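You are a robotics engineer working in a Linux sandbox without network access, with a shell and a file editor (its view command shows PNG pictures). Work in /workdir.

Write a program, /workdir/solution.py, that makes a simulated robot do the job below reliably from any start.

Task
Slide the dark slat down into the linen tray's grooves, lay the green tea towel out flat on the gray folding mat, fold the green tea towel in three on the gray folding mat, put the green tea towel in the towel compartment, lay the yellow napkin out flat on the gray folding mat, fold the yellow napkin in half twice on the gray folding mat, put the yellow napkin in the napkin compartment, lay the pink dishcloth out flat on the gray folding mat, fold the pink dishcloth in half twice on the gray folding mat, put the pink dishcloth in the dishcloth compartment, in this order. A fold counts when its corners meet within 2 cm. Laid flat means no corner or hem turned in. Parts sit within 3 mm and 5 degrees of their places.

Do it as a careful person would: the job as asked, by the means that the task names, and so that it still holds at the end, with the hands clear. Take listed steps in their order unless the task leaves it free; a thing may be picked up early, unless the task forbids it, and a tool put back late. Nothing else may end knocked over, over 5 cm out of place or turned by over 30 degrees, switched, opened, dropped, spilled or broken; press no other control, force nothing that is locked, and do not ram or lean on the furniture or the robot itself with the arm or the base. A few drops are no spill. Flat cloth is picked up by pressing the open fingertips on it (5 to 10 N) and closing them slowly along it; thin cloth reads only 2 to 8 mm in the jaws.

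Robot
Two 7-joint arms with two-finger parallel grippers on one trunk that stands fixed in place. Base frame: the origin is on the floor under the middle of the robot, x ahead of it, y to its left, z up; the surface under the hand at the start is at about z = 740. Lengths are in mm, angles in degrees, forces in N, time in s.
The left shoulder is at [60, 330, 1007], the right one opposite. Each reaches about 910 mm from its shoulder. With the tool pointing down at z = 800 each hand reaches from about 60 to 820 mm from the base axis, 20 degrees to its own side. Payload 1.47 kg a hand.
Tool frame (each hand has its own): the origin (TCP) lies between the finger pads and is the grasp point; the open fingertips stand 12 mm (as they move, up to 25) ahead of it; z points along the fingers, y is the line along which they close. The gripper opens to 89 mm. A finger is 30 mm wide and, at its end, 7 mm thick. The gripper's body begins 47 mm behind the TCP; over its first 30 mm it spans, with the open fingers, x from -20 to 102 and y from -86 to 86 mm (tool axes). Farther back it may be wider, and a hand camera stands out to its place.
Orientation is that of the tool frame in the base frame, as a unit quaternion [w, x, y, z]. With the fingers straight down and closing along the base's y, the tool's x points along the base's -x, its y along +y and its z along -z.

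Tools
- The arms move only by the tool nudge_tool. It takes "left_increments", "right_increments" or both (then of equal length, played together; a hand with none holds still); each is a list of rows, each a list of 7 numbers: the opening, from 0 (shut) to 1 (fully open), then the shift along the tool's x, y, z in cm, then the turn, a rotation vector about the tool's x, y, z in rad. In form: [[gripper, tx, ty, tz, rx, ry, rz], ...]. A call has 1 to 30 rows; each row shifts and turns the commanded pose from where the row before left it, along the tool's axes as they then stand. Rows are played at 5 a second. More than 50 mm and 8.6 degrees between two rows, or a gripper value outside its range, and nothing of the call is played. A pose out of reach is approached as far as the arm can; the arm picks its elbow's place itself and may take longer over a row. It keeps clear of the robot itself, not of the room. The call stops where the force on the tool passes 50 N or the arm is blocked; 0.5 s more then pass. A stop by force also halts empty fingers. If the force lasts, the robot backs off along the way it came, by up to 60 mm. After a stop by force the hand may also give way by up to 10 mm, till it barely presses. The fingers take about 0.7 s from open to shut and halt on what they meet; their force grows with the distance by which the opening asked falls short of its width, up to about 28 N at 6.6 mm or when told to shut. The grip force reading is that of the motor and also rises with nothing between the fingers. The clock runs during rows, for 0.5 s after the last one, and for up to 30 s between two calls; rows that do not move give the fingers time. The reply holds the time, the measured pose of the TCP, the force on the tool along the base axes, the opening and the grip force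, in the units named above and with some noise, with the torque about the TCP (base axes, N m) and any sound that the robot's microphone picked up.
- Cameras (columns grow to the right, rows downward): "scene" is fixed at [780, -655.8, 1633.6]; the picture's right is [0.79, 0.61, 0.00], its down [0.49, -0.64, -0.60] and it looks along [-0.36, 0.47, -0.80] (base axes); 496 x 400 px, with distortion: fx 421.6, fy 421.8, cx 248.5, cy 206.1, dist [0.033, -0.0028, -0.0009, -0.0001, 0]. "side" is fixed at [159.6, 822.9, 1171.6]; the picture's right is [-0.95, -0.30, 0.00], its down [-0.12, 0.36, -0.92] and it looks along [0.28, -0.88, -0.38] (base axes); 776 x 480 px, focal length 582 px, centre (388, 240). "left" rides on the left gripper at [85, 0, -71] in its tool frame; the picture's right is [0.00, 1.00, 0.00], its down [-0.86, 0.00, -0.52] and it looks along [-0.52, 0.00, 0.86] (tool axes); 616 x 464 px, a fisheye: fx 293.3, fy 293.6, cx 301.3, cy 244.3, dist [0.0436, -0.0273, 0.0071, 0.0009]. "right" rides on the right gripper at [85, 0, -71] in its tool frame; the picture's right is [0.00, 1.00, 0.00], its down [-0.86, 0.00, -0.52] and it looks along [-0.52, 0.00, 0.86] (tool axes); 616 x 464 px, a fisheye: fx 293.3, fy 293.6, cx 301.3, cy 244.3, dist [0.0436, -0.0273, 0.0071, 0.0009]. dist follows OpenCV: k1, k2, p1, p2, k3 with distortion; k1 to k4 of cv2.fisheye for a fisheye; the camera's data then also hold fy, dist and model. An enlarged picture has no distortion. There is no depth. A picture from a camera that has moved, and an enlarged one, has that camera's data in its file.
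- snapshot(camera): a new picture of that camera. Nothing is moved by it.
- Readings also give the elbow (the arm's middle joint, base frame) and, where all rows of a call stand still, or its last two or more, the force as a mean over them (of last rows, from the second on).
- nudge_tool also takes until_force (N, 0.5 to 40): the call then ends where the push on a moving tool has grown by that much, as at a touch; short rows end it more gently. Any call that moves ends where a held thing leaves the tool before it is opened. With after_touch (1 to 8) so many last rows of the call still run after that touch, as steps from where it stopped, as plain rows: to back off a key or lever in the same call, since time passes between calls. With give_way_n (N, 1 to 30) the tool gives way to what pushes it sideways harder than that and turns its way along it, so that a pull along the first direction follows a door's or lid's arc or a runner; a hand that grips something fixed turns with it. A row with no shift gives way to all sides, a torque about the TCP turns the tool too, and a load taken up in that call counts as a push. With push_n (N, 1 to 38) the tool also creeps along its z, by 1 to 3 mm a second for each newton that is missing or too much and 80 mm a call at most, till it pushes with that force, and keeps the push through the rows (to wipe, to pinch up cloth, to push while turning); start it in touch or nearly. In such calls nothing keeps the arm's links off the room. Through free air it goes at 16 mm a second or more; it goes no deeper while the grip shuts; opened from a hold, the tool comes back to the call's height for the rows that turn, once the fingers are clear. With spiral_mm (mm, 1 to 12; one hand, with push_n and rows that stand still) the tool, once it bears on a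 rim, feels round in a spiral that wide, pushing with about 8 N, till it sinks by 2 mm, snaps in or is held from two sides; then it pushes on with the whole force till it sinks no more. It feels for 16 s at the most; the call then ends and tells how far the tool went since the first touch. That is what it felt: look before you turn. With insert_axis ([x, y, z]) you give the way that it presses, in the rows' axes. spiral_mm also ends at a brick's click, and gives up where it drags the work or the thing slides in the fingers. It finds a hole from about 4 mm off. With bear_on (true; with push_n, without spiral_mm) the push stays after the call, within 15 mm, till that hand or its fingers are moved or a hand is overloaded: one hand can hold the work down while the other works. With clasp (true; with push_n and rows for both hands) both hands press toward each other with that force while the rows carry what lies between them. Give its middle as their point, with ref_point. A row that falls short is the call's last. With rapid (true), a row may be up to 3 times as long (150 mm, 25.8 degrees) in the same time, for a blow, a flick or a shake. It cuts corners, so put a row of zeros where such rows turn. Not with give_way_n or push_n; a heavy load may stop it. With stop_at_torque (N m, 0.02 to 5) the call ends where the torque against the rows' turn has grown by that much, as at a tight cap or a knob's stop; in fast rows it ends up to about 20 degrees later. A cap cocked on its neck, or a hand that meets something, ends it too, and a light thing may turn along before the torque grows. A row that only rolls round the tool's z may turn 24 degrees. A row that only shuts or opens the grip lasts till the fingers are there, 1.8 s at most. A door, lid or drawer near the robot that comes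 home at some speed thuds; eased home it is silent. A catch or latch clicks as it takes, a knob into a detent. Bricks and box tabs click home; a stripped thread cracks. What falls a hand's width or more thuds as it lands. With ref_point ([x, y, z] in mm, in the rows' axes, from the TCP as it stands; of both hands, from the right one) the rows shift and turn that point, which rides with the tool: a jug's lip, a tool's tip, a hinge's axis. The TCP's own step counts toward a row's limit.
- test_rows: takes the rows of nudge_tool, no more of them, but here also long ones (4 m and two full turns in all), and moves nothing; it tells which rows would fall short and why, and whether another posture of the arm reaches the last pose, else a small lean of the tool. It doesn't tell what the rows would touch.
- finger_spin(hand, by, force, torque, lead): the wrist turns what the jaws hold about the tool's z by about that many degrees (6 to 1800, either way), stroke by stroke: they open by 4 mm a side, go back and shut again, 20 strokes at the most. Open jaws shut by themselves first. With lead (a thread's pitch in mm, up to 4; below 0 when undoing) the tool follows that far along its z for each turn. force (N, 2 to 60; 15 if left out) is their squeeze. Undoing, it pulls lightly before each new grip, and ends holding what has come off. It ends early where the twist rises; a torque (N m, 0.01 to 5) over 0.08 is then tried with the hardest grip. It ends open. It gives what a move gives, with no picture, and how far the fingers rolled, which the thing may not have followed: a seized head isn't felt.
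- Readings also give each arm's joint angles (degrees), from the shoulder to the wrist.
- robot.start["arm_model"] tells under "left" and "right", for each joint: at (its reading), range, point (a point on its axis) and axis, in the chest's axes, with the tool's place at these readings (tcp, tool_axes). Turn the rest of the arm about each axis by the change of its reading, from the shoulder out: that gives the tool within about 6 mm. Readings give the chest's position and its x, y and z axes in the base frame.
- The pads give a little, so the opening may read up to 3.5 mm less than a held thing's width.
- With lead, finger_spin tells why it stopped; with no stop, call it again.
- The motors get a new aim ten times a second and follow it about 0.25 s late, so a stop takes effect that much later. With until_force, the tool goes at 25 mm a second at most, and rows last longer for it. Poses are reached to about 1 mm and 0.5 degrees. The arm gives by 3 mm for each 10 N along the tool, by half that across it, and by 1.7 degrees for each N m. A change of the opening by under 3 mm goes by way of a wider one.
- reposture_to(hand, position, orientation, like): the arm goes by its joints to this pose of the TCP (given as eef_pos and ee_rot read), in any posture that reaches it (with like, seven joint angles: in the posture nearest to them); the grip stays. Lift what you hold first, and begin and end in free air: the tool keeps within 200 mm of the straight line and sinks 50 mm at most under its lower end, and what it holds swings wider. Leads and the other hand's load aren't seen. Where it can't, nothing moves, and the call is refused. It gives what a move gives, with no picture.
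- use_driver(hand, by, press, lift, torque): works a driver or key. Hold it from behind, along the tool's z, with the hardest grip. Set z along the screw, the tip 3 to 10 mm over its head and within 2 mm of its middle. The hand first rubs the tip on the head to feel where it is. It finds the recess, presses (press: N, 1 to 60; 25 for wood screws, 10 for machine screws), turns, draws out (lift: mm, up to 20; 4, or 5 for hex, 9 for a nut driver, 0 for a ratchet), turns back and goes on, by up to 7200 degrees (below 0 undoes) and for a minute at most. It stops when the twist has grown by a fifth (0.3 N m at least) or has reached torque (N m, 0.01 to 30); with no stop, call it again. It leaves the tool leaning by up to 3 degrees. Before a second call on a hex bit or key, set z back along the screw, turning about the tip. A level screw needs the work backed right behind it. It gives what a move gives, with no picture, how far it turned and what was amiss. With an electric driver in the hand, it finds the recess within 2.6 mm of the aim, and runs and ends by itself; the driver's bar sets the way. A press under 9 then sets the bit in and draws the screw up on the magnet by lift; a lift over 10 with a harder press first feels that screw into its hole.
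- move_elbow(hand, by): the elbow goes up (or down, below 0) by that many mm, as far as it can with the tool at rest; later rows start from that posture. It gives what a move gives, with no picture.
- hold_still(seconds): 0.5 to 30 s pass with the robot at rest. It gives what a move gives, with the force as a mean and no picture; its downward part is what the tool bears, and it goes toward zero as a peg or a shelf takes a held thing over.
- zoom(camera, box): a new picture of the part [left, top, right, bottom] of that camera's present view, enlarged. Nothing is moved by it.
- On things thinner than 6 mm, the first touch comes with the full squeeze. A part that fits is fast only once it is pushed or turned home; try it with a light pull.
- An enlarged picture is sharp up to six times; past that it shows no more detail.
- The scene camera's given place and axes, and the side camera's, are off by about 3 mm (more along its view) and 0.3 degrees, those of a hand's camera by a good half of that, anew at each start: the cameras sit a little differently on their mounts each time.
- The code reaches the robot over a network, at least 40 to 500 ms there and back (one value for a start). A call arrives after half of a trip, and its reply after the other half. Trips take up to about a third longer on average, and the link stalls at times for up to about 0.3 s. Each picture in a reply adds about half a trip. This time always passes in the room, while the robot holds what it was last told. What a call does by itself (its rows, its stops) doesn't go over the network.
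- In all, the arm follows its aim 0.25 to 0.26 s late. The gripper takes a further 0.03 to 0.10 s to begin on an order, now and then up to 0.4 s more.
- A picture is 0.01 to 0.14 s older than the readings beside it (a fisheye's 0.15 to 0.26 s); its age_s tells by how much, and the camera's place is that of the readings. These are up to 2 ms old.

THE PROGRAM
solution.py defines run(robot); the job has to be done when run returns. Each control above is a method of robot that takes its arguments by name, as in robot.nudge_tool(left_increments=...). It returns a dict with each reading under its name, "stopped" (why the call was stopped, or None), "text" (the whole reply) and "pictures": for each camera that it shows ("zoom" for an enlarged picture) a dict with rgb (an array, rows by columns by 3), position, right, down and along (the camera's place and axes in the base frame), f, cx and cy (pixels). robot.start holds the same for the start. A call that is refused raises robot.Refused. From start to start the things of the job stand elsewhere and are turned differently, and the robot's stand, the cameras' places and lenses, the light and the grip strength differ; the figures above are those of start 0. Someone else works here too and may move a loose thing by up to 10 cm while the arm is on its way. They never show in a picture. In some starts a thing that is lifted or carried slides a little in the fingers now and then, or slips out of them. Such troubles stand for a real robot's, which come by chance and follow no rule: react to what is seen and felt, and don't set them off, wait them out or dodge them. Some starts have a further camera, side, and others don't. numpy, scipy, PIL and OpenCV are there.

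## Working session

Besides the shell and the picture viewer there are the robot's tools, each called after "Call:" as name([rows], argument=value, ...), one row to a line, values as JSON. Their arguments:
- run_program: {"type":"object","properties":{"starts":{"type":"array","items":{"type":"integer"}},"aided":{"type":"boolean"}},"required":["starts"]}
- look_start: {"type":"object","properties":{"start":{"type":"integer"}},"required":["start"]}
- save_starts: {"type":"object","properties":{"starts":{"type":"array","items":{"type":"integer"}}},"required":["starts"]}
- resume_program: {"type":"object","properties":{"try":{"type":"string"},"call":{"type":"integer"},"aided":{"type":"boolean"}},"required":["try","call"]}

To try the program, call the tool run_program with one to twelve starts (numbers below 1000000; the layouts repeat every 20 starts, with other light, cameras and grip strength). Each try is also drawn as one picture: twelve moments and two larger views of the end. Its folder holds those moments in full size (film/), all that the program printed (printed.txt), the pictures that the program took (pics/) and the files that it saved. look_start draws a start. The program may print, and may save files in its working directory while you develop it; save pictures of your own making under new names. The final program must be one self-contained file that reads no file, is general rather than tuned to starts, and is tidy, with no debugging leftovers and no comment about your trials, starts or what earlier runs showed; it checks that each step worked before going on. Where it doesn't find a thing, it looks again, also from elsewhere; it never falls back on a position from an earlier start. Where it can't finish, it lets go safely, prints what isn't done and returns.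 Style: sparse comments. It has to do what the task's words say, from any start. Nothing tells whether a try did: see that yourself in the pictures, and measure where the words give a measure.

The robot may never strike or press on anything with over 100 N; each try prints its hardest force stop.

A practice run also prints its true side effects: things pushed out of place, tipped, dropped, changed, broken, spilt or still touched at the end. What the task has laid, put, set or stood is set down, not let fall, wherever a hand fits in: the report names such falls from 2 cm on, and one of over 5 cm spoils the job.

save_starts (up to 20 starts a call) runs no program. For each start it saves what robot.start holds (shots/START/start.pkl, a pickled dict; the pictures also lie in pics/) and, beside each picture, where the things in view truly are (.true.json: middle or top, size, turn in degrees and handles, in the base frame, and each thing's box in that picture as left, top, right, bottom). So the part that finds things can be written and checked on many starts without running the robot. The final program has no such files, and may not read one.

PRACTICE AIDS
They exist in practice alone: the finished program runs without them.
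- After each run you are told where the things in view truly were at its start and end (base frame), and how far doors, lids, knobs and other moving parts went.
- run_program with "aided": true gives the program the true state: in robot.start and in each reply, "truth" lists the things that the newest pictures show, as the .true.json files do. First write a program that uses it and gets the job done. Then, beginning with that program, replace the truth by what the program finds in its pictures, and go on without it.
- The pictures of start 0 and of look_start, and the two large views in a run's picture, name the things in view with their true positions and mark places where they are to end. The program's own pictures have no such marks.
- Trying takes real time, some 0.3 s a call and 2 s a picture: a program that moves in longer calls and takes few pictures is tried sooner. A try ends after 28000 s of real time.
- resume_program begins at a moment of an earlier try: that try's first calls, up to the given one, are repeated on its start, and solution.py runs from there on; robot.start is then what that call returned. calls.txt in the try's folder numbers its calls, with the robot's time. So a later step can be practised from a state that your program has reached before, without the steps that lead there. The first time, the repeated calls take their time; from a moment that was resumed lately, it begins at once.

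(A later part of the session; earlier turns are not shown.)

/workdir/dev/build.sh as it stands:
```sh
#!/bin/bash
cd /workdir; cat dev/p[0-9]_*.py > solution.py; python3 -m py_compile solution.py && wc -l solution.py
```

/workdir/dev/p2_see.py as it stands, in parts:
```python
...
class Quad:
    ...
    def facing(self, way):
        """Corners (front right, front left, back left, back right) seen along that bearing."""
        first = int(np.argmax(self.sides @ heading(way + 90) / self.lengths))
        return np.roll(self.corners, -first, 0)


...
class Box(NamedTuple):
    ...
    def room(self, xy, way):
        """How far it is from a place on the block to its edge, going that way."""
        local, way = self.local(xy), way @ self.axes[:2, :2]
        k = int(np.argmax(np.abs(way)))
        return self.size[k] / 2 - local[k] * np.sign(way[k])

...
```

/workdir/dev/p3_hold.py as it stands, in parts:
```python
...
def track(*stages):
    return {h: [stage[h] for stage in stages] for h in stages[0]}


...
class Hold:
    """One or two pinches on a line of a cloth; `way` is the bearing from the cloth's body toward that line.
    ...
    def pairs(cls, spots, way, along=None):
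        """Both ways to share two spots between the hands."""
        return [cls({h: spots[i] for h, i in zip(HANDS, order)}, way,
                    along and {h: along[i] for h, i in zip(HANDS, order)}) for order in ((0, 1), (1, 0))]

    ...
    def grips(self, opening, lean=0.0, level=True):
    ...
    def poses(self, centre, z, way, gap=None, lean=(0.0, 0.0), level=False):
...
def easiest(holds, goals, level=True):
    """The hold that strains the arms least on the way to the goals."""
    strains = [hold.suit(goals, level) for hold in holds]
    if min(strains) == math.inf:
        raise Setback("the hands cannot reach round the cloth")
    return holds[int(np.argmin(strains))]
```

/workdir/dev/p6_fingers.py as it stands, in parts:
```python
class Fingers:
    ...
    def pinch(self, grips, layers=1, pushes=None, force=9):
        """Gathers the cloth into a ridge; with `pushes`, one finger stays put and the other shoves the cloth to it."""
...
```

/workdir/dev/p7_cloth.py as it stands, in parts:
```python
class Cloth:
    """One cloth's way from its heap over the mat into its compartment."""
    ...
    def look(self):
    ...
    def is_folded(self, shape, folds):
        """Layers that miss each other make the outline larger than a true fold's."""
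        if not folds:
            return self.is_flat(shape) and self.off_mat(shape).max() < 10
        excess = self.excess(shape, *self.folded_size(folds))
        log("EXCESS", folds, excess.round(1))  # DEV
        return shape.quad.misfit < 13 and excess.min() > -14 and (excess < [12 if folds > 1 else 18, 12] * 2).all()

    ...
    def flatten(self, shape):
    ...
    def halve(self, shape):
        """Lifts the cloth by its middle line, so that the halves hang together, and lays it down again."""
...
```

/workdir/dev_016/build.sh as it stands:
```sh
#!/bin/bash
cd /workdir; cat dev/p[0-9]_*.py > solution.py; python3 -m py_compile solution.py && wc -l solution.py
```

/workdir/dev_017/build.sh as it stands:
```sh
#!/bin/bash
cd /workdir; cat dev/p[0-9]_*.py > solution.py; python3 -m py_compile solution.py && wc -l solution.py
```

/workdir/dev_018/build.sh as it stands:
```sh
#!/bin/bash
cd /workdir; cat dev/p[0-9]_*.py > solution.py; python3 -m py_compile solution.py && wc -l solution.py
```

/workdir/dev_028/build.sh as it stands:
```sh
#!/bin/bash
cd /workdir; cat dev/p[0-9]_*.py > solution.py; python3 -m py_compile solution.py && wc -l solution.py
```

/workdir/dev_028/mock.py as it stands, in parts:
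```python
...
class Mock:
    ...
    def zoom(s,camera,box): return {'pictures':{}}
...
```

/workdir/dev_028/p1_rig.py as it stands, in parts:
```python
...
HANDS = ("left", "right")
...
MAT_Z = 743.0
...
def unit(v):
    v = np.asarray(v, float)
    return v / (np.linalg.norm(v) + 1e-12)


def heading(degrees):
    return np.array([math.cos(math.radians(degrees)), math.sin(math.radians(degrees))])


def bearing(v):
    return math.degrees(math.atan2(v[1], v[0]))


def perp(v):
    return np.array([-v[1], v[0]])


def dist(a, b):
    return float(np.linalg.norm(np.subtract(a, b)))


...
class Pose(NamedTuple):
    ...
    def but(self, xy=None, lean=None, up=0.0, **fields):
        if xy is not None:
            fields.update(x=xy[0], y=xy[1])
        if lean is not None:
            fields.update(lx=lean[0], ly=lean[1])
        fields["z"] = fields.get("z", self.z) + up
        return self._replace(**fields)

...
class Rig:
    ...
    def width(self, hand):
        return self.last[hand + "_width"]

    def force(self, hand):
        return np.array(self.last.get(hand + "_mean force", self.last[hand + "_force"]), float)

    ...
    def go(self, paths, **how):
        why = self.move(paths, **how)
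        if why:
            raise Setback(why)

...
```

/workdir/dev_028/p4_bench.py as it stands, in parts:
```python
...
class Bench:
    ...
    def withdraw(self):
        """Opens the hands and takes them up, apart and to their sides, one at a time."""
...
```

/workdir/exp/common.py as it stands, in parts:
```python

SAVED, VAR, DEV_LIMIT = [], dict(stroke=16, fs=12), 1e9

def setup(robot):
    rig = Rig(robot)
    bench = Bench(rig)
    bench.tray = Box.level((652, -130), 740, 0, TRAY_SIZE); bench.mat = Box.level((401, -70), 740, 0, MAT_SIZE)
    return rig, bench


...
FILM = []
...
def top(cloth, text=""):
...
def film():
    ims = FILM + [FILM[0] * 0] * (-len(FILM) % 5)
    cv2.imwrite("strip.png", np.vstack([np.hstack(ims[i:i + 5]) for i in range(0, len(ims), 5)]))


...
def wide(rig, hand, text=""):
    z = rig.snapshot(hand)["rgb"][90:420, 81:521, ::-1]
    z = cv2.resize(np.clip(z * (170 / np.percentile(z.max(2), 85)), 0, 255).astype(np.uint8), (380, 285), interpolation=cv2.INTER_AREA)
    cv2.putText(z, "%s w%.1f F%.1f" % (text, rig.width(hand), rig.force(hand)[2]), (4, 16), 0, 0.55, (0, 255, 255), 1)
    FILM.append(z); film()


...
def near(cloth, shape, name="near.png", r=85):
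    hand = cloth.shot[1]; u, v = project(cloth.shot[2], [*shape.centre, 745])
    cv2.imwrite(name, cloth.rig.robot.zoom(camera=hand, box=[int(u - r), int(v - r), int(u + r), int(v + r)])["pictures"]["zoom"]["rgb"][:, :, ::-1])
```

View /tmp/o.png

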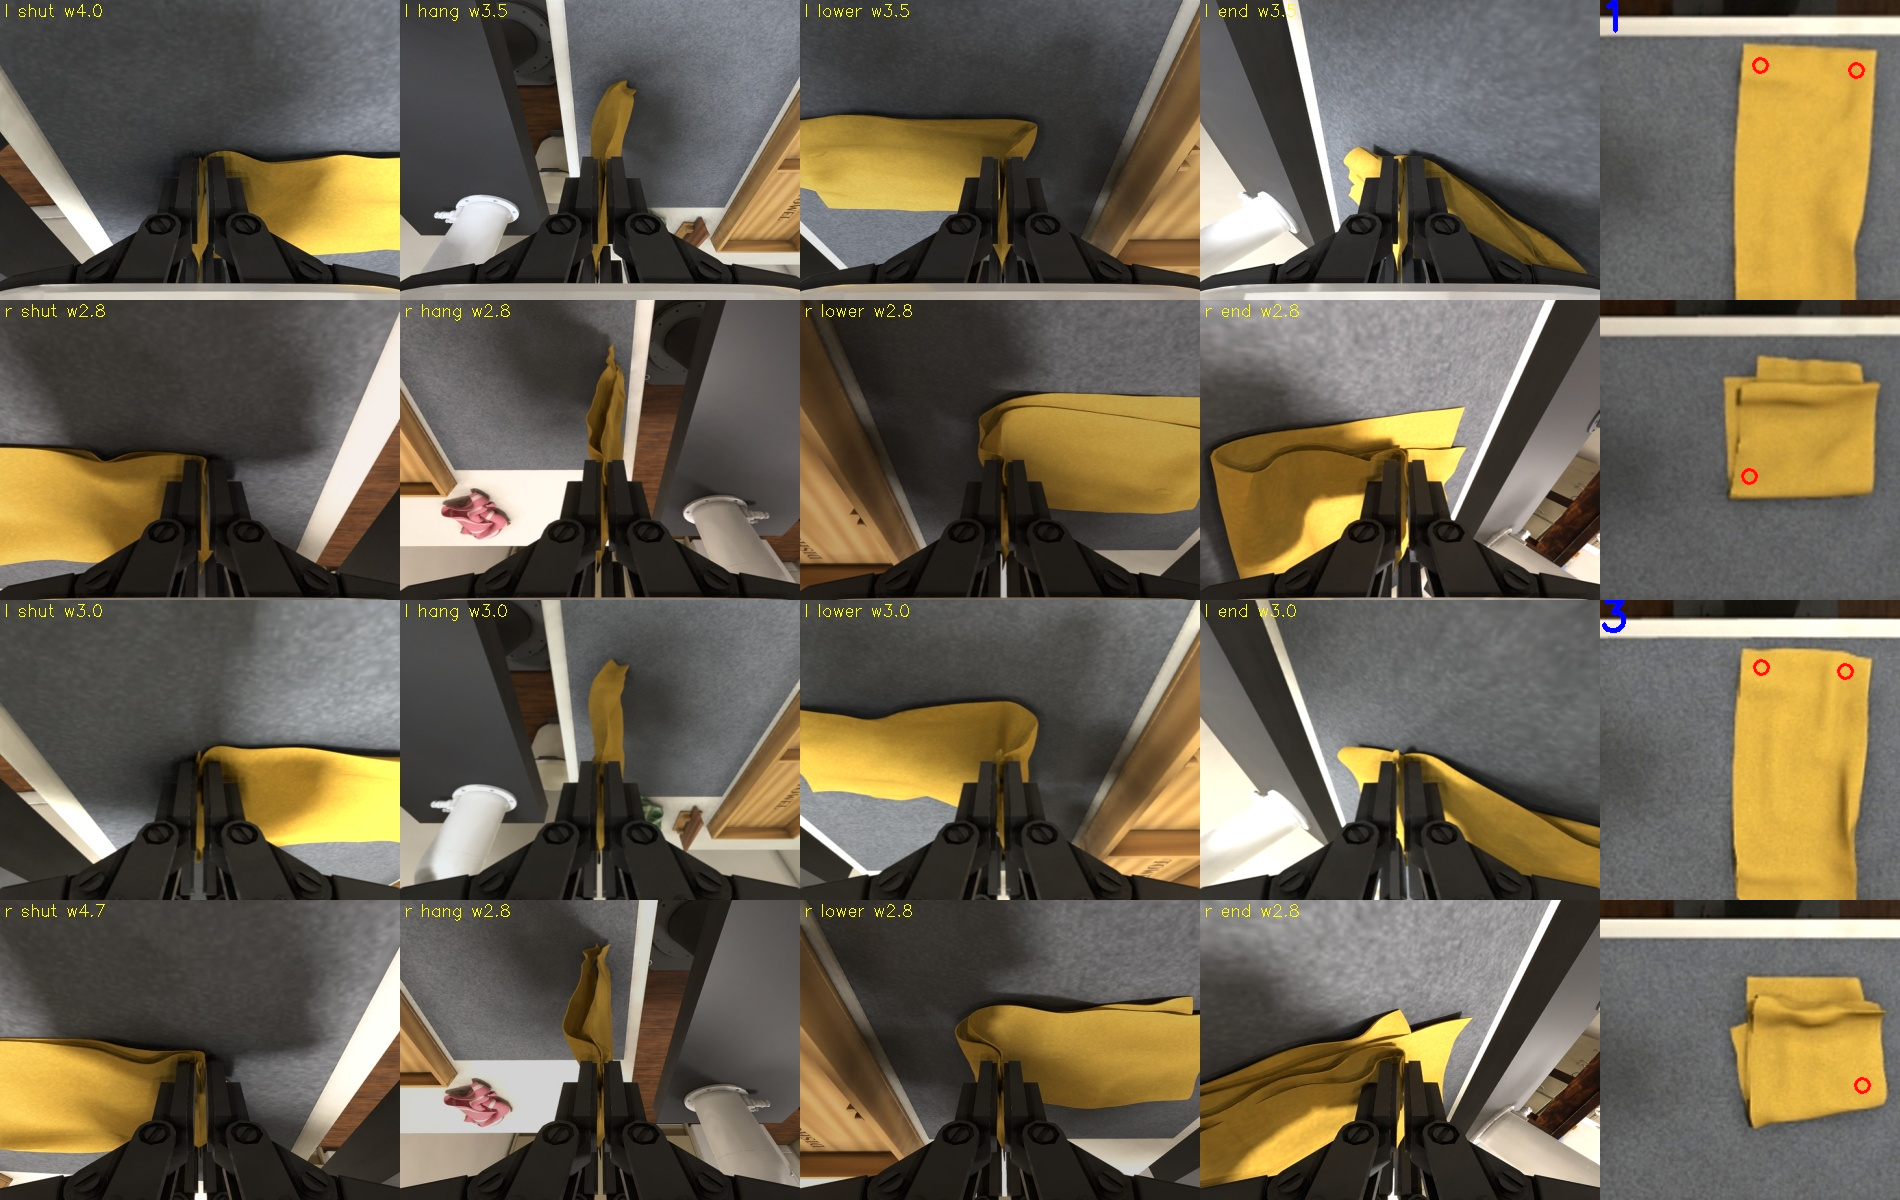

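View /tmp/o2.png

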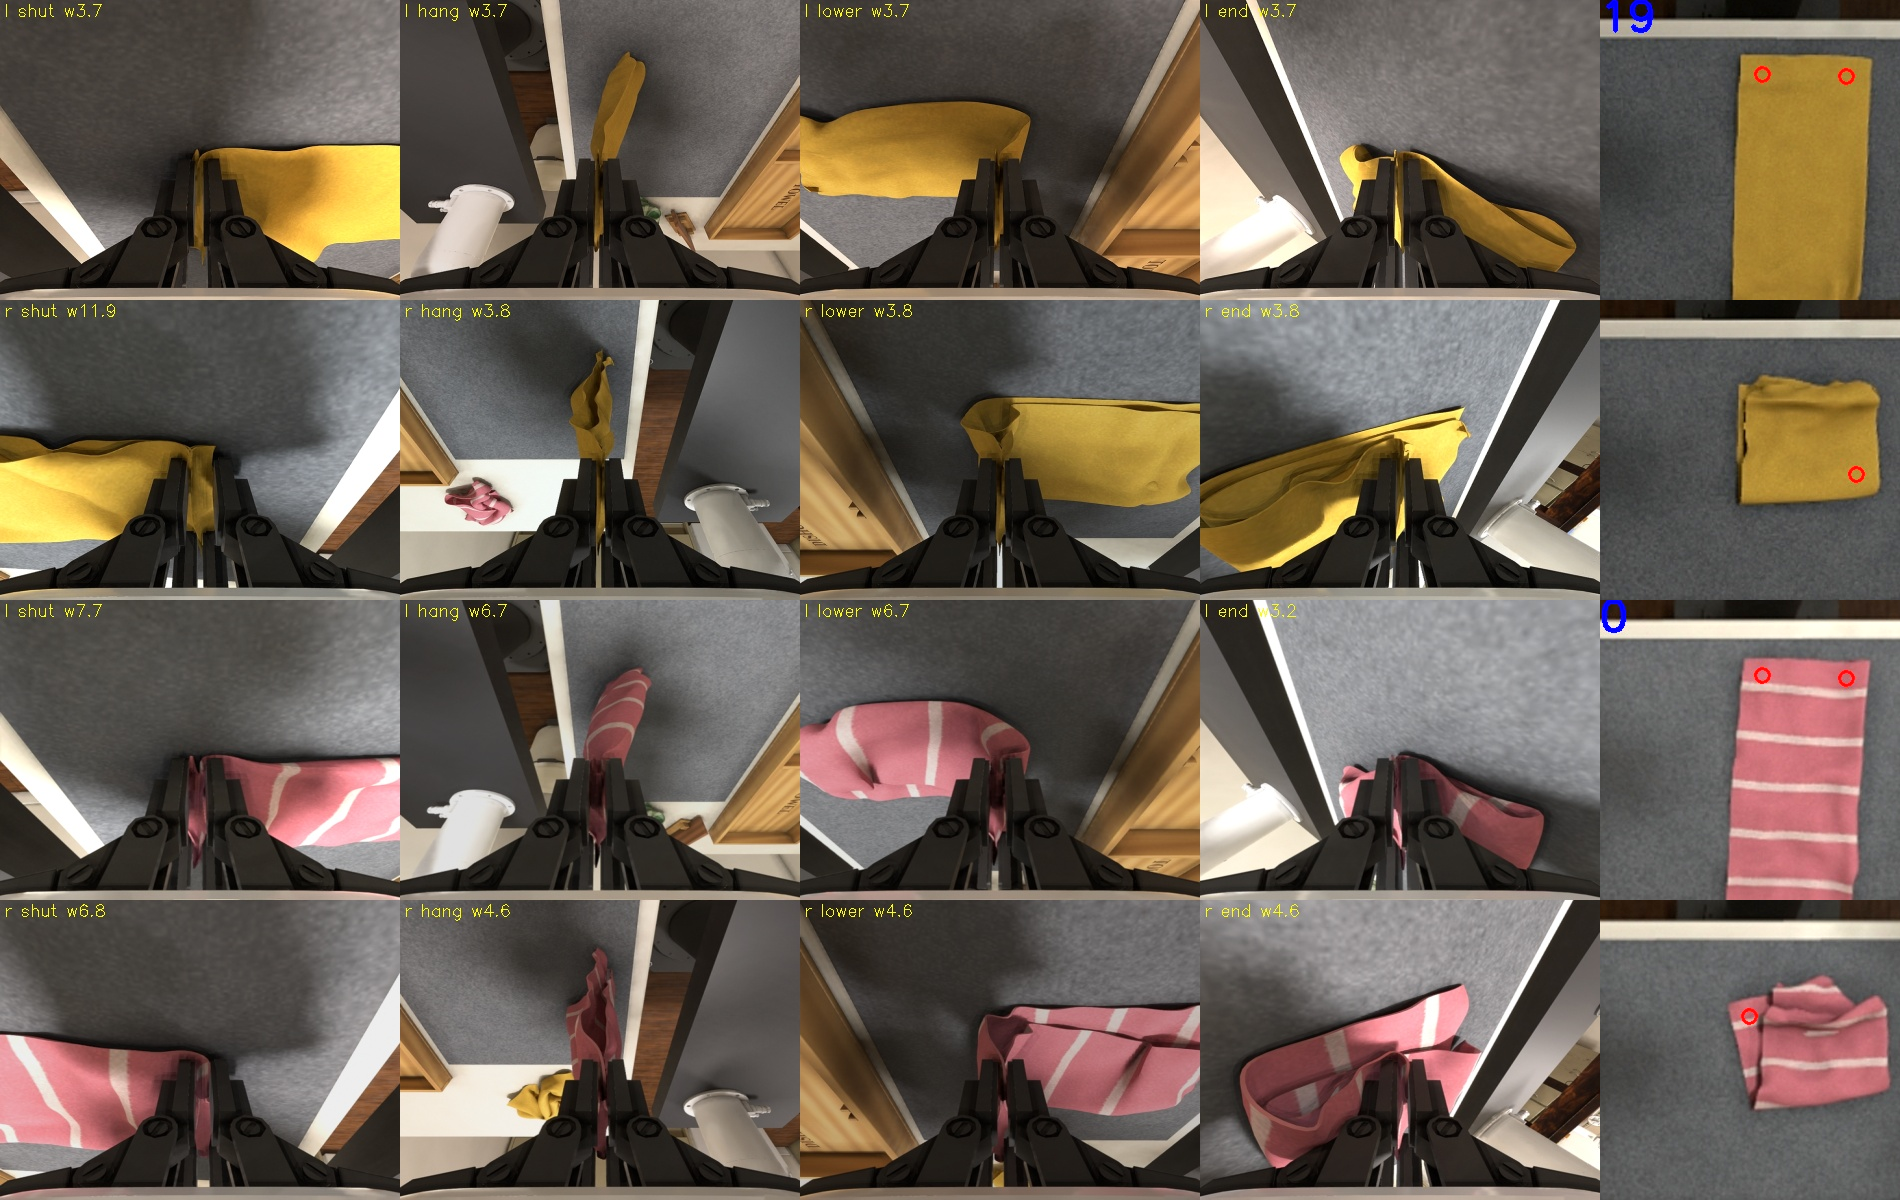

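```bash
cd /workdir; grep -n "" runs/037_start17/calls.txt | sed -n 28,50p | cut -c1-120; grep -n "" runs/037_start45/calls.txt | sed -n 52,72p | cut -c1-100; cat exp/build.sh exp/show.sh
```

```text
28:28 52.3 s nudge_tool
29:29 54.8 s nudge_tool
30:30 56.5 s nudge_tool
31:31 56.7 s snapshot
32:32 59.4 s nudge_tool
33:33 61.5 s nudge_tool
34:34 62.8 s nudge_tool
35:35 65.1 s nudge_tool
36:36 66.7 s nudge_tool
37:37 70.1 s nudge_tool
38:38 72.7 s nudge_tool
39:39 74.8 s nudge_tool
40:40 76.8 s nudge_tool
41:41 77.0 s snapshot
42:42 77.6 s zoom
43:43 79.6 s nudge_tool
44:44 81.7 s nudge_tool
45:45 83.0 s nudge_tool
46:46 84.3 s nudge_tool
47:47 86.7 s nudge_tool
48:48 86.8 s zoom
49:49 87.2 s zoom
50:50 89.2 s nudge_tool
52:52 97.6 s nudge_tool
53:53 98.8 s nudge_tool
54:54 100.0 s nudge_tool
55:55 102.5 s nudge_tool
56:56 104.1 s nudge_tool
57:57 107.2 s nudge_tool
58:58 109.6 s nudge_tool
59:59 111.8 s nudge_tool
60:60 113.7 s nudge_tool
61:61 113.8 s snapshot
62:62 114.3 s zoom
63:63 116.4 s nudge_tool
64:64 118.5 s nudge_tool
65:65 119.7 s nudge_tool
66:66 121.0 s nudge_tool
67:67 122.0 s nudge_tool
68:68 123.6 s nudge_tool
69:69 125.2 s nudge_tool
70:70 128.5 s nudge_tool
71:71 131.5 s nudge_tool
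72:72 133.5 s nudge_tool
#!/bin/bash
# exp/build.sh file : library parts + an experiment's run()
cd /workdir; cat dev/p[0-7]_*.py exp/common.py $1 > solution.py; python3 -c "import ast;ast.parse(open('solution.py').read())"
cd /workdir; d=$(ls -d runs/*_start${1:-12} | tail -1); cp $d/strip.png /tmp/o.png; date; grep -h -E 'STOP|PINCH|SETB|Trace' $d/log.txt | cut -c1-250
```

```bash
cd /workdir; cat >> exp/common.py <<'E'


def prof(rig, hand, text=""):
    z = rig.robot.zoom(camera=hand, box=[161, 170, 441, 380])["pictures"]["zoom"]["rgb"][:, :, ::-1]
    z = cv2.resize(np.clip(z * (170 / np.percentile(z.max(2), 85)), 0, 255).astype(np.uint8), (380, 285), interpolation=cv2.INTER_AREA)
    cv2.putText(z, "%s w%.1f F%.1f" % (text, rig.width(hand), rig.force(hand)[2]), (4, 16), 0, 0.55, (0, 255, 255), 1)
    FILM.append(z); film()


def classic(self, shape, bite, short, height, lean, force=5, aside=44):
    rig = self.rig
    edge, out, length = shape.edge(self.mat.yaw + 180, aside + 16)
    c = shape.quad.facing(self.mat.yaw); far = (c[0] + c[1]) / 2
    play = float(np.clip(self.mat.room(edge, out) - 7, -8, 5))
    opening = bite + play
    spots = [edge - out * (bite - opening / 2) + perp(out) * k * aside for k in (1, -1)]
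    hold = easiest(Hold.pairs(spots, bearing(out)), [])
    self.fingers.pinch(hold.grips(opening, 2.0), 2, {h: -out for h in HANDS}, force)
    start, end = edge - out * bite, far + out * short
    mid, radius = (start + end) / 2, dist(start, end) / 2
    ahead = unit(end - start)
    arc = [hold.poses(mid - ahead * radius * math.cos(t), MAT_Z + height * t / math.pi + 0.8 * radius * math.sin(t), hold.way, lean=ahead * lean * max(2 * t / math.pi - 1, 0)) for t in np.linspace(0.4, math.pi, 8)]
    rig.go(track(*arc[:4]), step=25, rest=1); wide(rig, "right", "top")
    rig.go(track(*arc[4:]), step=25, rest=1); wide(rig, "right", "end")
    print("far", far.round(), "near", edge.round())
    return hold, ahead
E
sed -i 's/dict(stroke=16, fs=12)/dict(stroke=16, fs=5, aside=44)/' exp/common.py
cat > exp/e10.py <<'E'


def run(robot):
    rig, bench = setup(robot)
    cloth = Cloth(bench, "yellow"); cloth.place = bench.mat.xy
    shape = top(cloth)
    hold, ahead = classic(cloth, shape, 32, 40, 16, 25)
    prof(rig, "right", "held")
    base = dict(rig.aim)
    def opened(w, on=0, up=0):
        level, rise = heading(25) * w / 2
        rig.go({h: p.but(xy=p.xy + ahead * (level + on), up=rise + up, w=w) for h, p in base.items()}, least=2, rest=2)
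        prof(rig, "right", "w%d on%d" % (w, on))
    opened(14); opened(34); prof(rig, "left"); opened(34, 16); opened(34, 32)
    rig.go({h: p.but(up=70) for h, p in rig.aim.items()})
    shape = top(cloth); near(cloth, shape, "n2.png")
E
bash exp/build.sh exp/e10.py
```

```text
(no output)
```

Call:
resume_program(try="037_start17", call=40)

```text
start 17: the program crashed; ended at 106 s after 25 calls; force stops 1, the hardest at 50 N; side effects: none; picture: runs/038_start17/film.png
truly, at the start (base frame, mm): dark slat middle [499.0, -447.0, 773.0], turned 1.0 degrees; green tea towel middle [374.0, -418.0, 758.0]; gray folding mat top [401.0, -70.0, 743.0], turned -90.0 degrees; towel compartment top [652.0, -314.0, 746.0], turned -90.0 degrees; yellow napkin middle [387.0, 293.0, 759.0]; napkin compartment top [652.0, -53.0, 746.0], turned -90.0 degrees; pink dishcloth middle [540.0, 346.0, 756.0]; dishcloth compartment top [652.0, 131.0, 746.0], turned -90.0 degrees; linen tray middle [652.0, -130.0, 761.0], turned -90.0 degrees; slat stand middle [499.0, -447.0, 751.0], turned 1.0 degrees
truly, at the end (base frame, mm): dark slat middle [499.0, -447.0, 773.0], turned 1.0 degrees; green tea towel middle [374.0, -418.0, 758.0]; gray folding mat top [401.0, -70.0, 743.0], turned -90.0 degrees; towel compartment top [669.0, -318.0, 746.0], turned -92.0 degrees; yellow napkin middle [540.0, -82.0, 756.0]; napkin compartment top [677.0, -57.0, 746.0], turned -92.0 degrees; pink dishcloth middle [541.0, 347.0, 756.0]; dishcloth compartment top [682.0, 127.0, 746.0], turned -92.0 degrees
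 [147. 144. 138. 130.] 33 [495. -72.]
far [563. -93.] near [420. -48.]
 [109.  96.  92. 156.] 18 [546. -92.]
Traceback (most recent call last):
  File "solution.py", line 1926, in run
    shape = top(cloth); near(cloth, shape, "n2.png")
                        ~~~~^^^^^^^^^^^^^^^^^^^^^^^^
  File "solution.py", line 1884, in near
    cv2.imwrite(name, cloth.rig.robot.zoom(camera=hand, box=[int(u - r), int(v - r), int(u + r), int(v + r)])["pictures"]["zoom"]["rgb"][:, :, ::-1])
                      ~~~~~~~~~~~~~~~~~~~~^^^^^^^^^^^^^^^^^^^^^^^^^^^^^^^^^^^^^^^^^^^^^^^^^^^^^^^^^^^^^^^^^^^
Refused: -43 is not a number from 0 to 464
```

```bash
cd /workdir; bash exp/show.sh 17
```

```text
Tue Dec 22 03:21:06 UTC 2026
PINCH [('left', 2.2), ('right', 2.5)]
```

View /tmp/o.png

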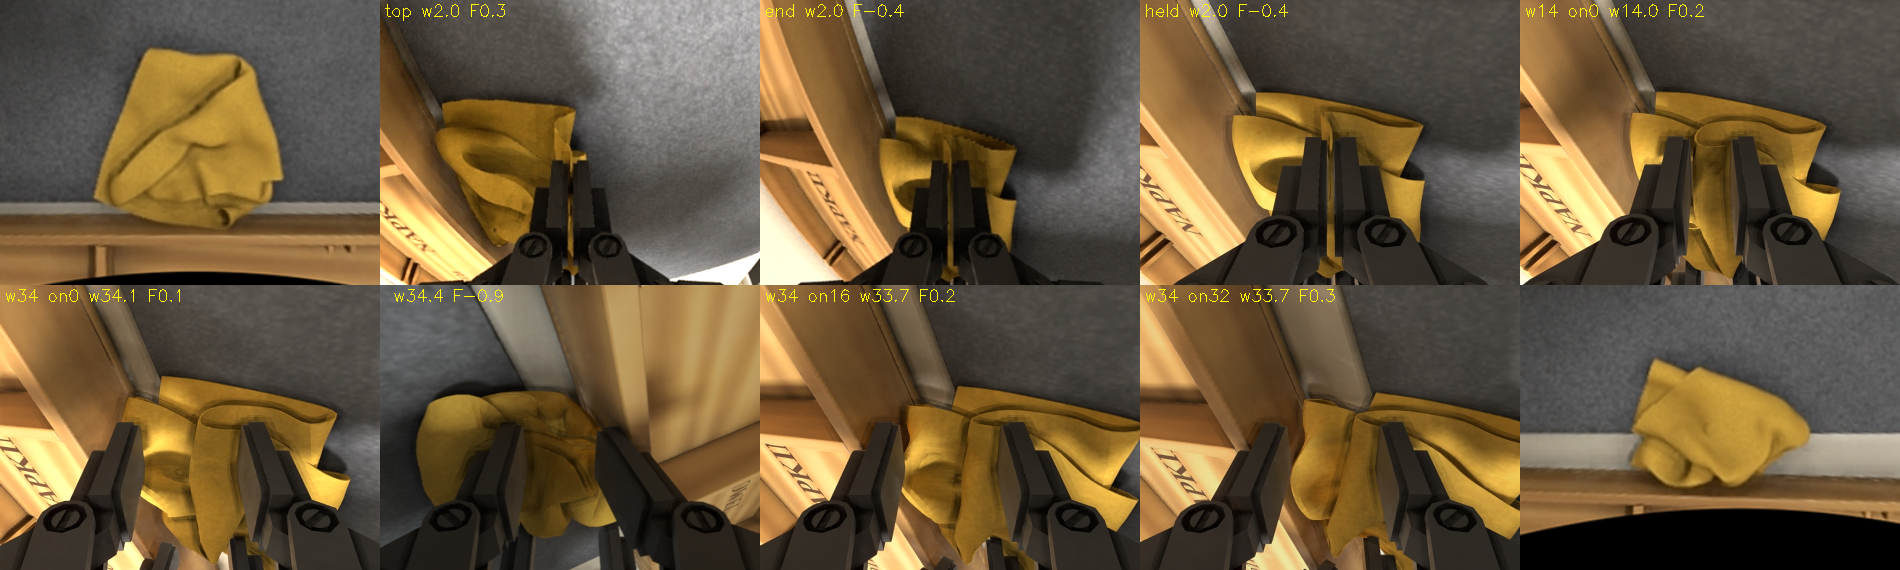

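```bash
cd /workdir; cat > exp/e11.py <<'E'


def nip(self, shape, bite, force=5, aside=44):
    rig = self.rig
    edge, out, length = shape.edge(self.mat.yaw + 180, aside + 16)
    play = float(np.clip(self.mat.room(edge, out) - 7, -8, 6))
    opening = bite + play
    spots = [edge - out * (bite - opening / 2) + perp(out) * k * aside for k in (1, -1)]
    hold = easiest(Hold.pairs(spots, bearing(out)), [])
    self.fingers.pinch(hold.grips(opening, 2.0), 2, {h: -out for h in HANDS}, force)
    at = edge - out * bite
    rig.go(hold.poses(at - out * 8, MAT_Z + 35, hold.way), rest=2); prof(rig, "right", "bite %d" % bite); prof(rig, "left")
    rig.go(hold.poses(at, MAT_Z + 9, hold.way), rest=1)
    rig.go({h: p.but(w=30, up=2, xy=p.xy + out * 12) for h, p in rig.aim.items()}, rest=3); prof(rig, "right", "open"); prof(rig, "left")
    rig.go({h: p.but(up=70) for h, p in rig.aim.items()})


def run(robot):
    rig, bench = setup(robot)
    cloth = Cloth(bench, "yellow"); cloth.place = bench.mat.xy
    shape = cloth.look(); cloth.flatten(shape); shape = cloth.look()
    for _ in range(2):
        if cloth.is_folded(shape, 0): break
        cloth.flatten(shape); shape = cloth.look()
    print(shape.quad.lengths.round(), shape.quad.misfit)
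    cloth.halve(shape); shape = top(cloth)
    for bite in (22, 14, 30):
        try: nip(cloth, shape, bite)
        except Setback as e: print(e); bench.withdraw()
        shape = top(cloth)
E
bash exp/build.sh exp/e11.py
```

```text
(no output)
```

Call:
resume_program(try="035_start2", call=31)

```text
start 2: the program ran to its end; ended at 163 s after 72 calls; force stops 0; side effects: none; picture: runs/039_start2/film.png
truly, at the start (base frame, mm): dark slat middle [499.0, -445.0, 773.0], turned -2.0 degrees; green tea towel middle [374.0, -418.0, 758.0]; gray folding mat top [401.0, -70.0, 743.0], turned -90.0 degrees; towel compartment top [652.0, -314.0, 746.0], turned -90.0 degrees; yellow napkin middle [387.0, 293.0, 759.0]; napkin compartment top [652.0, -53.0, 746.0], turned -90.0 degrees; pink dishcloth middle [540.0, 346.0, 756.0]; dishcloth compartment top [652.0, 131.0, 746.0], turned -90.0 degrees; linen tray middle [652.0, -130.0, 761.0], turned -90.0 degrees; slat stand middle [499.0, -445.0, 751.0], turned -2.0 degrees
truly, at the end (base frame, mm): dark slat middle [499.0, -445.0, 773.0], turned -2.0 degrees; green tea towel middle [374.0, -418.0, 758.0]; gray folding mat top [401.0, -70.0, 743.0], turned -90.0 degrees; towel compartment top [652.0, -314.0, 746.0], turned -90.0 degrees; yellow napkin middle [398.0, -3.0, 747.0]; napkin compartment top [652.0, -53.0, 746.0], turned -90.0 degrees; pink dishcloth middle [541.0, 346.0, 756.0]; dishcloth compartment top [652.0, 131.0, 746.0], turned -90.0 degrees
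[262. 265. 265. 260.] 5.893057305697076
 [129. 265. 148. 262.] 8 [411.  -8.]
 [131. 256. 147. 263.] 11 [413.  -4.]
 [260. 151. 266. 128.] 16 [407.  -9.]
 [129. 260. 152. 267.] 17 [407.  -8.]
```

```bash
cd /workdir; bash exp/show.sh 2
```

```text
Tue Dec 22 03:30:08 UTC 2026
PINCH [('left', 2.1), ('right', 3.6)]
  71.5 n12 l [395, 144, 1003, 180, 0, 0, 0] err [-0.5, -58.3, -0.6, -0.3] F [0.3, -1.7, 0.1] w 2.1 q [77, -16, -36, 120, -10, 73, 44] | r [395, -164, 1003, -180, 0, 0, 0] err [2.3, 58.9, -0.6, 0.1] F [0.1, 1.8, 1.2] w 2.2 q [13, -15, 19, 122, 5, 72, 
PINCH [('left', 3.9), ('right', 2.2)]
PINCH [('left', 2.3), ('right', 6.8)]
PINCH [('left', 0.0), ('right', 0.3)]
PINCH [('left', 1.9), ('right', 2.6)]
PINCH [('left', 2.7), ('right', 2.7)]
```

View /tmp/o.png

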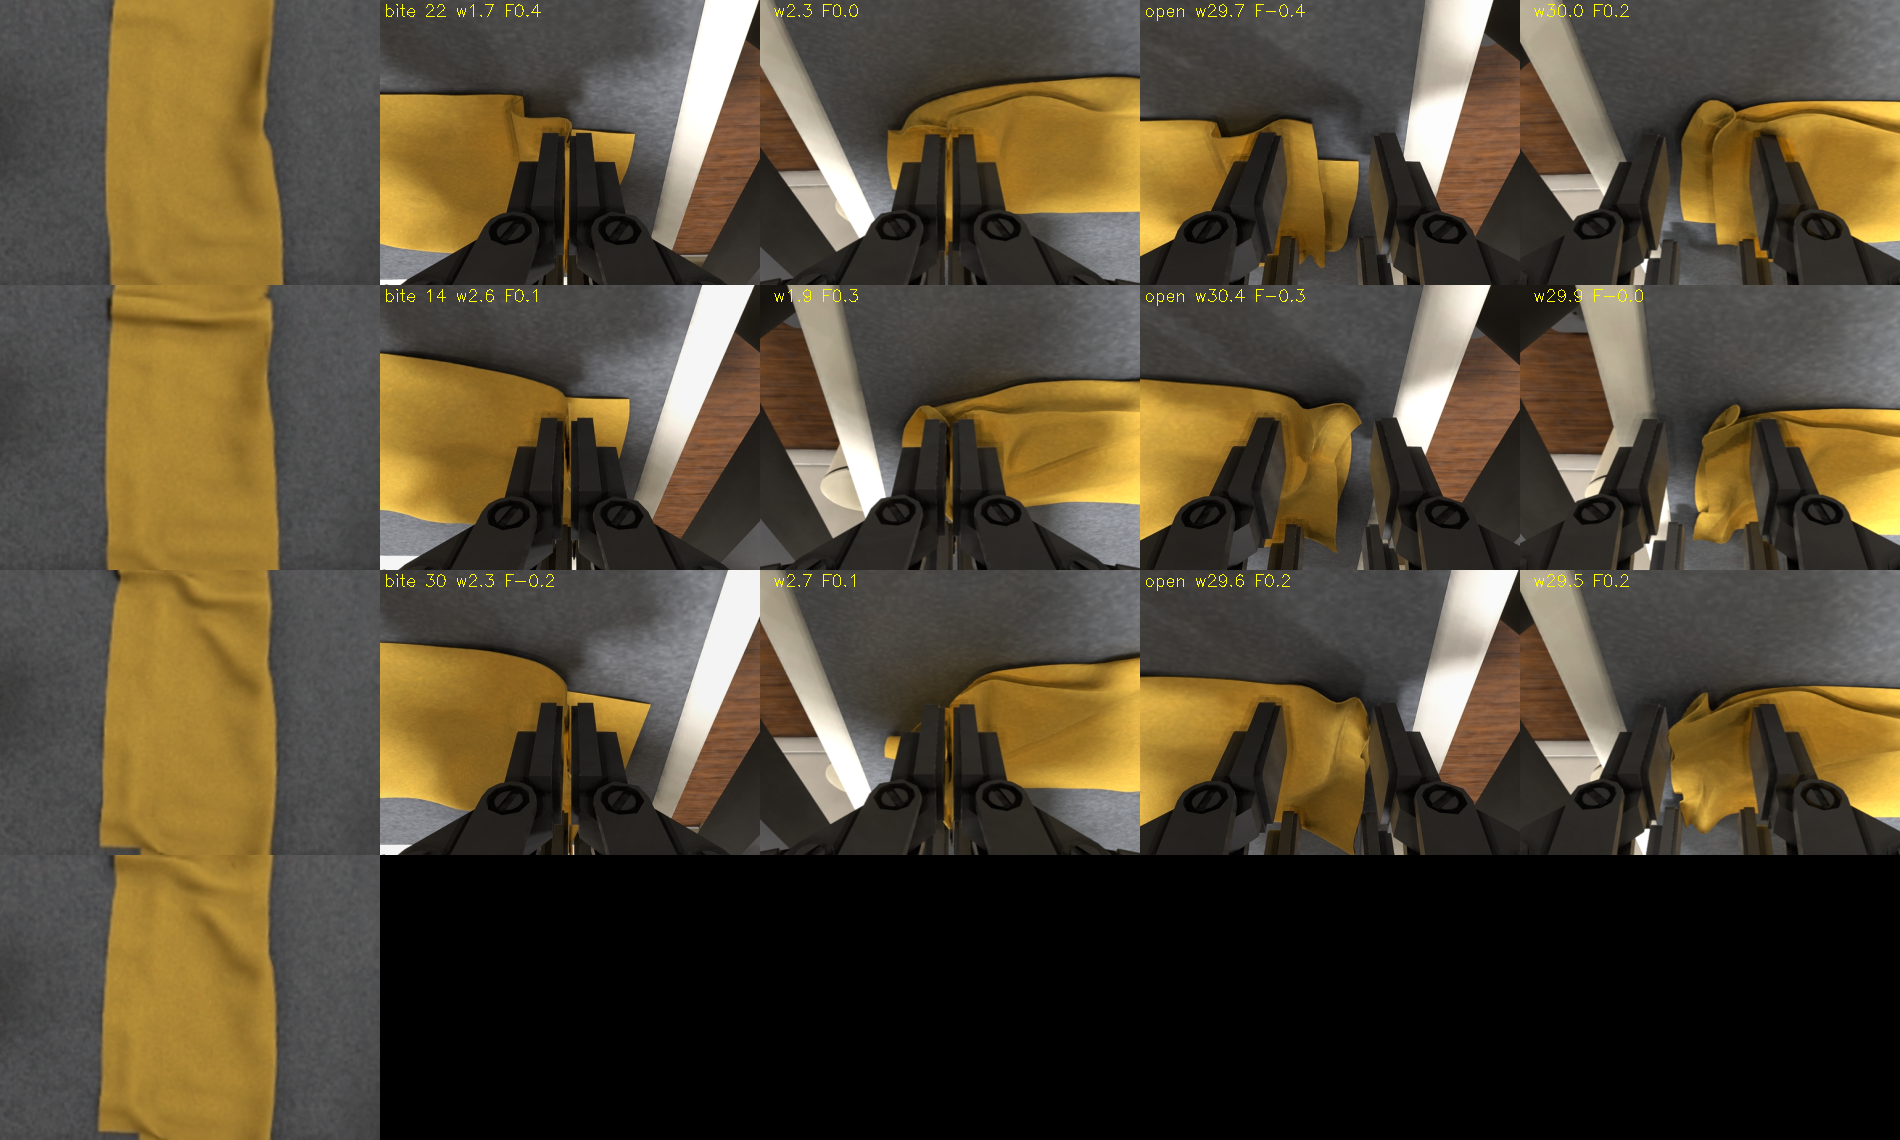

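```bash
cd /workdir; for s in 8 13 14 12; do grep -B5 -m2 "^SETBACK stopped in row [0-9]* (.* hand): the held" runs/037_start$s/log.txt | cut -c1-300; echo; done; grep -h STRETCH runs/037_start*/log.txt | awk '{print $2,$3}' | tr '\n' ';'
```

```text
  73.6 n3 l [305, 98, 741, 268, 0, 0, 36] err [0.6, -0.2, 2.9, 0.2] F [1.2, 1.1, 3.8] w 36.5 q [41, 1, 2, 156, 0, 23, 132] | r [504, 93, 739, -90, 0, 0, 36] err [1.9, 1.2, 5.0, 0.1] F [1.5, 1.2, 4.4] w 36.3 q [45, 42, -2, 91, 1, 47, -48] 
PRESS [('left', np.float64(3.8)), ('right', np.float64(4.4))]
  75.6 n6 l [324, 97, 741, 268, 0, 0, 0] err [-0.4, -1.0, 4.2, -0.3] F [-2.9, 0.6, 5.6] w 5.3 q [40, 3, 2, 153, 0, 24, 129] | r [485, 93, 739, -90, 0, 0, 0] err [4.3, 1.2, 6.1, -0.3] F [2.8, 0.6, 5.2] w 6.0 q [48, 39, -3, 95, 2, 45, -47] 
PINCH [('left', 5.3), ('right', 6.0)]
  76.8 n14 l [396, 67, 1003, 180, 0, 0, 0] err [-68.0, 28.6, -211.0, 88.1] F [-0.5, -2.8, 2.3] w 0.0 q [39, -6, 2, 152, 1, 33, 129] | r [396, -90, 1003, -180, 0, 0, 0] err [91.7, 185.0, -210.2, 88.9] F [0.1, 0.1, 2.6] w 1.8 q [47, 35, -3, 94, 2, 50, -45] STOP stopped in row 3 (left hand): the held t
SETBACK stopped in row 3 (left hand): the held thing left the tool; the commanded pose is now the measured one
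--
  246.2 n3 l [360, 42, 743, 220, 0, 0, 36] err [0.4, -3.0, 0.8, 0.0] F [0.5, 1.0, 4.5] w 36.5 q [0, 17, 42, 139, -23, 30, 101] | r [497, -119, 741, -140, 0, 0, 36] err [0.8, -1.2, 3.6, -0.3] F [-0.5, -0.6, 2.6] w 36.2 q [10, 22, 15, 125, -10, 34, -7] 
PRESS [('left', np.float64(4.5)), ('right', np.float64(2.6))]
  248.1 n6 l [373, 28, 743, 220, 0, 0, 0] err [-0.3, -2.1, 1.7, -0.1] F [-2.9, 1.5, 10.0] w 7.7 q [2, 20, 40, 135, -24, 32, 102] | r [485, -104, 740, -140, 0, 0, 0] err [0.6, -1.5, 4.8, -0.2] F [1.5, -1.9, 5.4] w 3.1 q [12, 22, 15, 126, -11, 33, -4] 
PINCH [('left', 7.7), ('right', 3.1)]
  249.3 n8 l [396, 46, 1003, 180, 0, 0, 0] err [-22.8, -22.9, -215.9, 40.1] F [-1.6, -1.7, -0.5] w 0.1 q [-2, 13, 46, 134, -15, 38, 96] | r [396, -123, 1003, -180, 0, 0, 0] err [89.2, 23.2, -210.3, 40.5] F [0.9, 0.2, 1.4] w 2.1 q [11, 16, 18, 125, -8, 39, -6] STOP stopped in row 3 (left hand): the h
SETBACK stopped in row 3 (left hand): the held thing left the tool; the commanded pose is now the measured one

  83.4 n7 l [504, 121, 743, 188, 0, 0, 36] err [0.3, 0.9, 1.1, -0.3] F [-0.5, 0.1, 2.0] w 35.5 q [18, 23, 8, 124, -5, 34, 36] | r [523, -83, 743, -179, 0, 0, 36] err [-0.8, -1.3, 1.0, -0.5] F [-1.6, -1.2, 4.6] w 35.6 q [51, 30, -24, 116, 19, 38, 15] 
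PRESS [('left', np.float64(2.0)), ('right', np.float64(4.6))]
  85.2 n6 l [507, 102, 742, 188, 0, 0, 0] err [1.2, 2.1, 2.4, -0.1] F [0.4, 1.9, 4.0] w 2.3 q [20, 24, 7, 121, -6, 35, 39] | r [523, -64, 743, -179, 0, 0, 0] err [1.2, -3.7, 1.9, -0.5] F [-0.1, -3.0, 6.0] w 5.7 q [52, 31, -24, 113, 19, 39, 17] 
PINCH [('left', 2.3), ('right', 5.7)]
  86.3 n8 l [395, 72, 1003, 180, 0, 0, 0] err [114.7, 23.7, -202.4, 5.4] F [0.7, -1.4, 1.3] w 2.3 q [19, 18, 9, 120, -4, 42, 36] | r [395, -90, 1003, -180, 0, 0, 0] err [127.8, 27.9, -203.4, 4.0] F [0.7, 1.0, 2.2] w 0.1 q [53, 24, -25, 113, 14, 45, 16] STOP stopped in row 3 (right hand): the held th
SETBACK stopped in row 3 (right hand): the held thing left the tool; the commanded pose is now the measured one

  84.1 n7 l [509, 95, 743, 132, 0, 0, 36] err [-2.3, -3.4, 2.8, -0.2] F [-0.1, 0.0, 2.0] w 36.1 q [30, 24, -2, 120, 1, 35, -21] | r [401, -8, 743, -211, 0, 0, 36] err [0.6, -1.1, 1.3, 0.0] F [-0.9, -0.8, 4.3] w 35.5 q [43, 19, 0, 129, 0, 32, 75] 
PRESS [('left', np.float64(2.0)), ('right', np.float64(4.3))]
  85.9 n6 l [508, 96, 742, 132, 0, 0, 0] err [-1.7, -3.0, 4.6, -0.2] F [-0.5, -1.0, 4.1] w 6.9 q [30, 24, -2, 121, 1, 35, -21] | r [400, -7, 743, -211, 0, 0, 0] err [1.7, -0.7, 2.0, -0.1] F [0.9, -2.3, 6.0] w 2.3 q [44, 19, 0, 129, 0, 32, 75] 
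PINCH [('left', 6.9), ('right', 2.3)]
  87.0 n8 l [395, 63, 999, 180, 0, 0, 0] err [114.4, 26.6, -200.5, -47.3] F [1.5, -1.8, 4.4] w 0.0 q [30, 18, -2, 119, 1, 41, -20] | r [396, -83, 999, -180, 0, 0, 0] err [8.6, 78.6, -204.0, -41.3] F [0.7, 1.9, 3.3] w 2.3 q [44, 13, -1, 128, 1, 38, 84] STOP stopped in row 3 (left hand): the held thin
SETBACK stopped in row 3 (left hand): the held thing left the tool; the commanded pose is now the measured one

  93.9 n3 l [320, -68, 743, 255, 0, 0, 36] err [-2.5, 3.1, 1.0, 0.2] F [-1.4, 3.4, 9.1] w 36.3 q [26, 23, 30, 127, -20, 35, 146] | r [505, -110, 741, -104, 0, 0, 36] err [-1.1, 1.0, 3.2, -0.1] F [-1.8, -1.3, 6.7] w 35.5 q [52, 26, -26, 122, 19, 36, -62] 
PRESS [('left', np.float64(9.1)), ('right', np.float64(6.7))]
  95.2 n6 l [339, -73, 744, 255, 0, 0, 0] err [-7.5, 1.7, 0.9, -0.2] F [-2.0, -0.9, 7.6] w 7.2 q [26, 25, 30, 125, -20, 35, 145] | r [487, -105, 742, -104, 0, 0, 0] err [2.5, 0.0, 3.7, -0.1] F [1.5, -1.4, 4.6] w 6.7 q [54, 24, -26, 125, 18, 34, -61] 
PINCH [('left', 7.2), ('right', 6.7)]
  97.2 n12 l [393, 5, 999, 180, 0, 0, 0] err [-60.5, -73.4, -220.0, 75.9] F [0.4, -0.1, -0.1] w 2.2 q [1, 30, 57, 123, -36, 46, 157] | r [394, -142, 999, -180, 0, 0, 0] err [91.0, 38.3, -186.1, 76.5] F [0.1, -0.2, 0.2] w 0.0 q [57, 14, -29, 124, 10, 44, -56] STOP stopped in row 3 (right hand): the h
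SETBACK stopped in row 3 (right hand): the held thing left the tool; the commanded pose is now the measured one
--
PINCH [('left', 2.3)]
  143.9 n5 l [488, 148, 960, 192, 0, 0, 0] err [-0.7, 2.2, 0.2, 0.1] F [-1.2, -0.1, 0.4] w 2.3 q [10, -2, 12, 116, 0, 66, 35] 
  145.1 n3 r [400, -520, 980, -180, 0, 0, 89] err [-0.5, 1.8, 0.9, -0.2] F [-0.4, 0.2, -0.2] w 89.0 q [25, -26, -46, 127, -19, 72, -12] 
  150.5 n24 l [399, 163, 1097, 9, 0, 0, 0] err [0.9, 1.2, -0.8, 0.1] F [-0.2, 0.6, 0.1] w 2.3 q [27, -18, 0, 110, 0, 88, -145] 
  154.7 n16 l [400, -219, 750, 9, 0, 0, 0] err [1.8, 1.1, -2.5, 0.2] F [0.2, 0.1, 0.2] w 0.6 q [50, 48, 11, 80, -10, 53, -107] STOP stopped in row 16 (left hand): the held thing left the tool; the commanded pose is now the measured one // left joints allow a turn about the tool's z of: [80.0, -310.0
SETBACK stopped in row 16 (left hand): the held thing left the tool; the commanded pose is now the measured one

175 True;174 True;164 True;165 True;174 True;179 True;163 True;233 True;169 True;191 True;160 True;144 True;157 True;173 True;187 True;177 True;185 True;145 True;143 True;165 True;152 True;178 True;192 True;189 True;174 True;175 True;161 True;157 True;186 True;189 True;187 True;175 True;175 True;174 True;175 True;177 True;194 True;175 True;161 True;188 True;191 True;144 True;175 True;161 True;189 True;162 True;176 True;153 True;174 True;175 True;175 True;175 True;269 True;150 True;174 True;219 True;165 True;154 True;131 True;154 True;147 True;189 True;164 True;145 True;
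```

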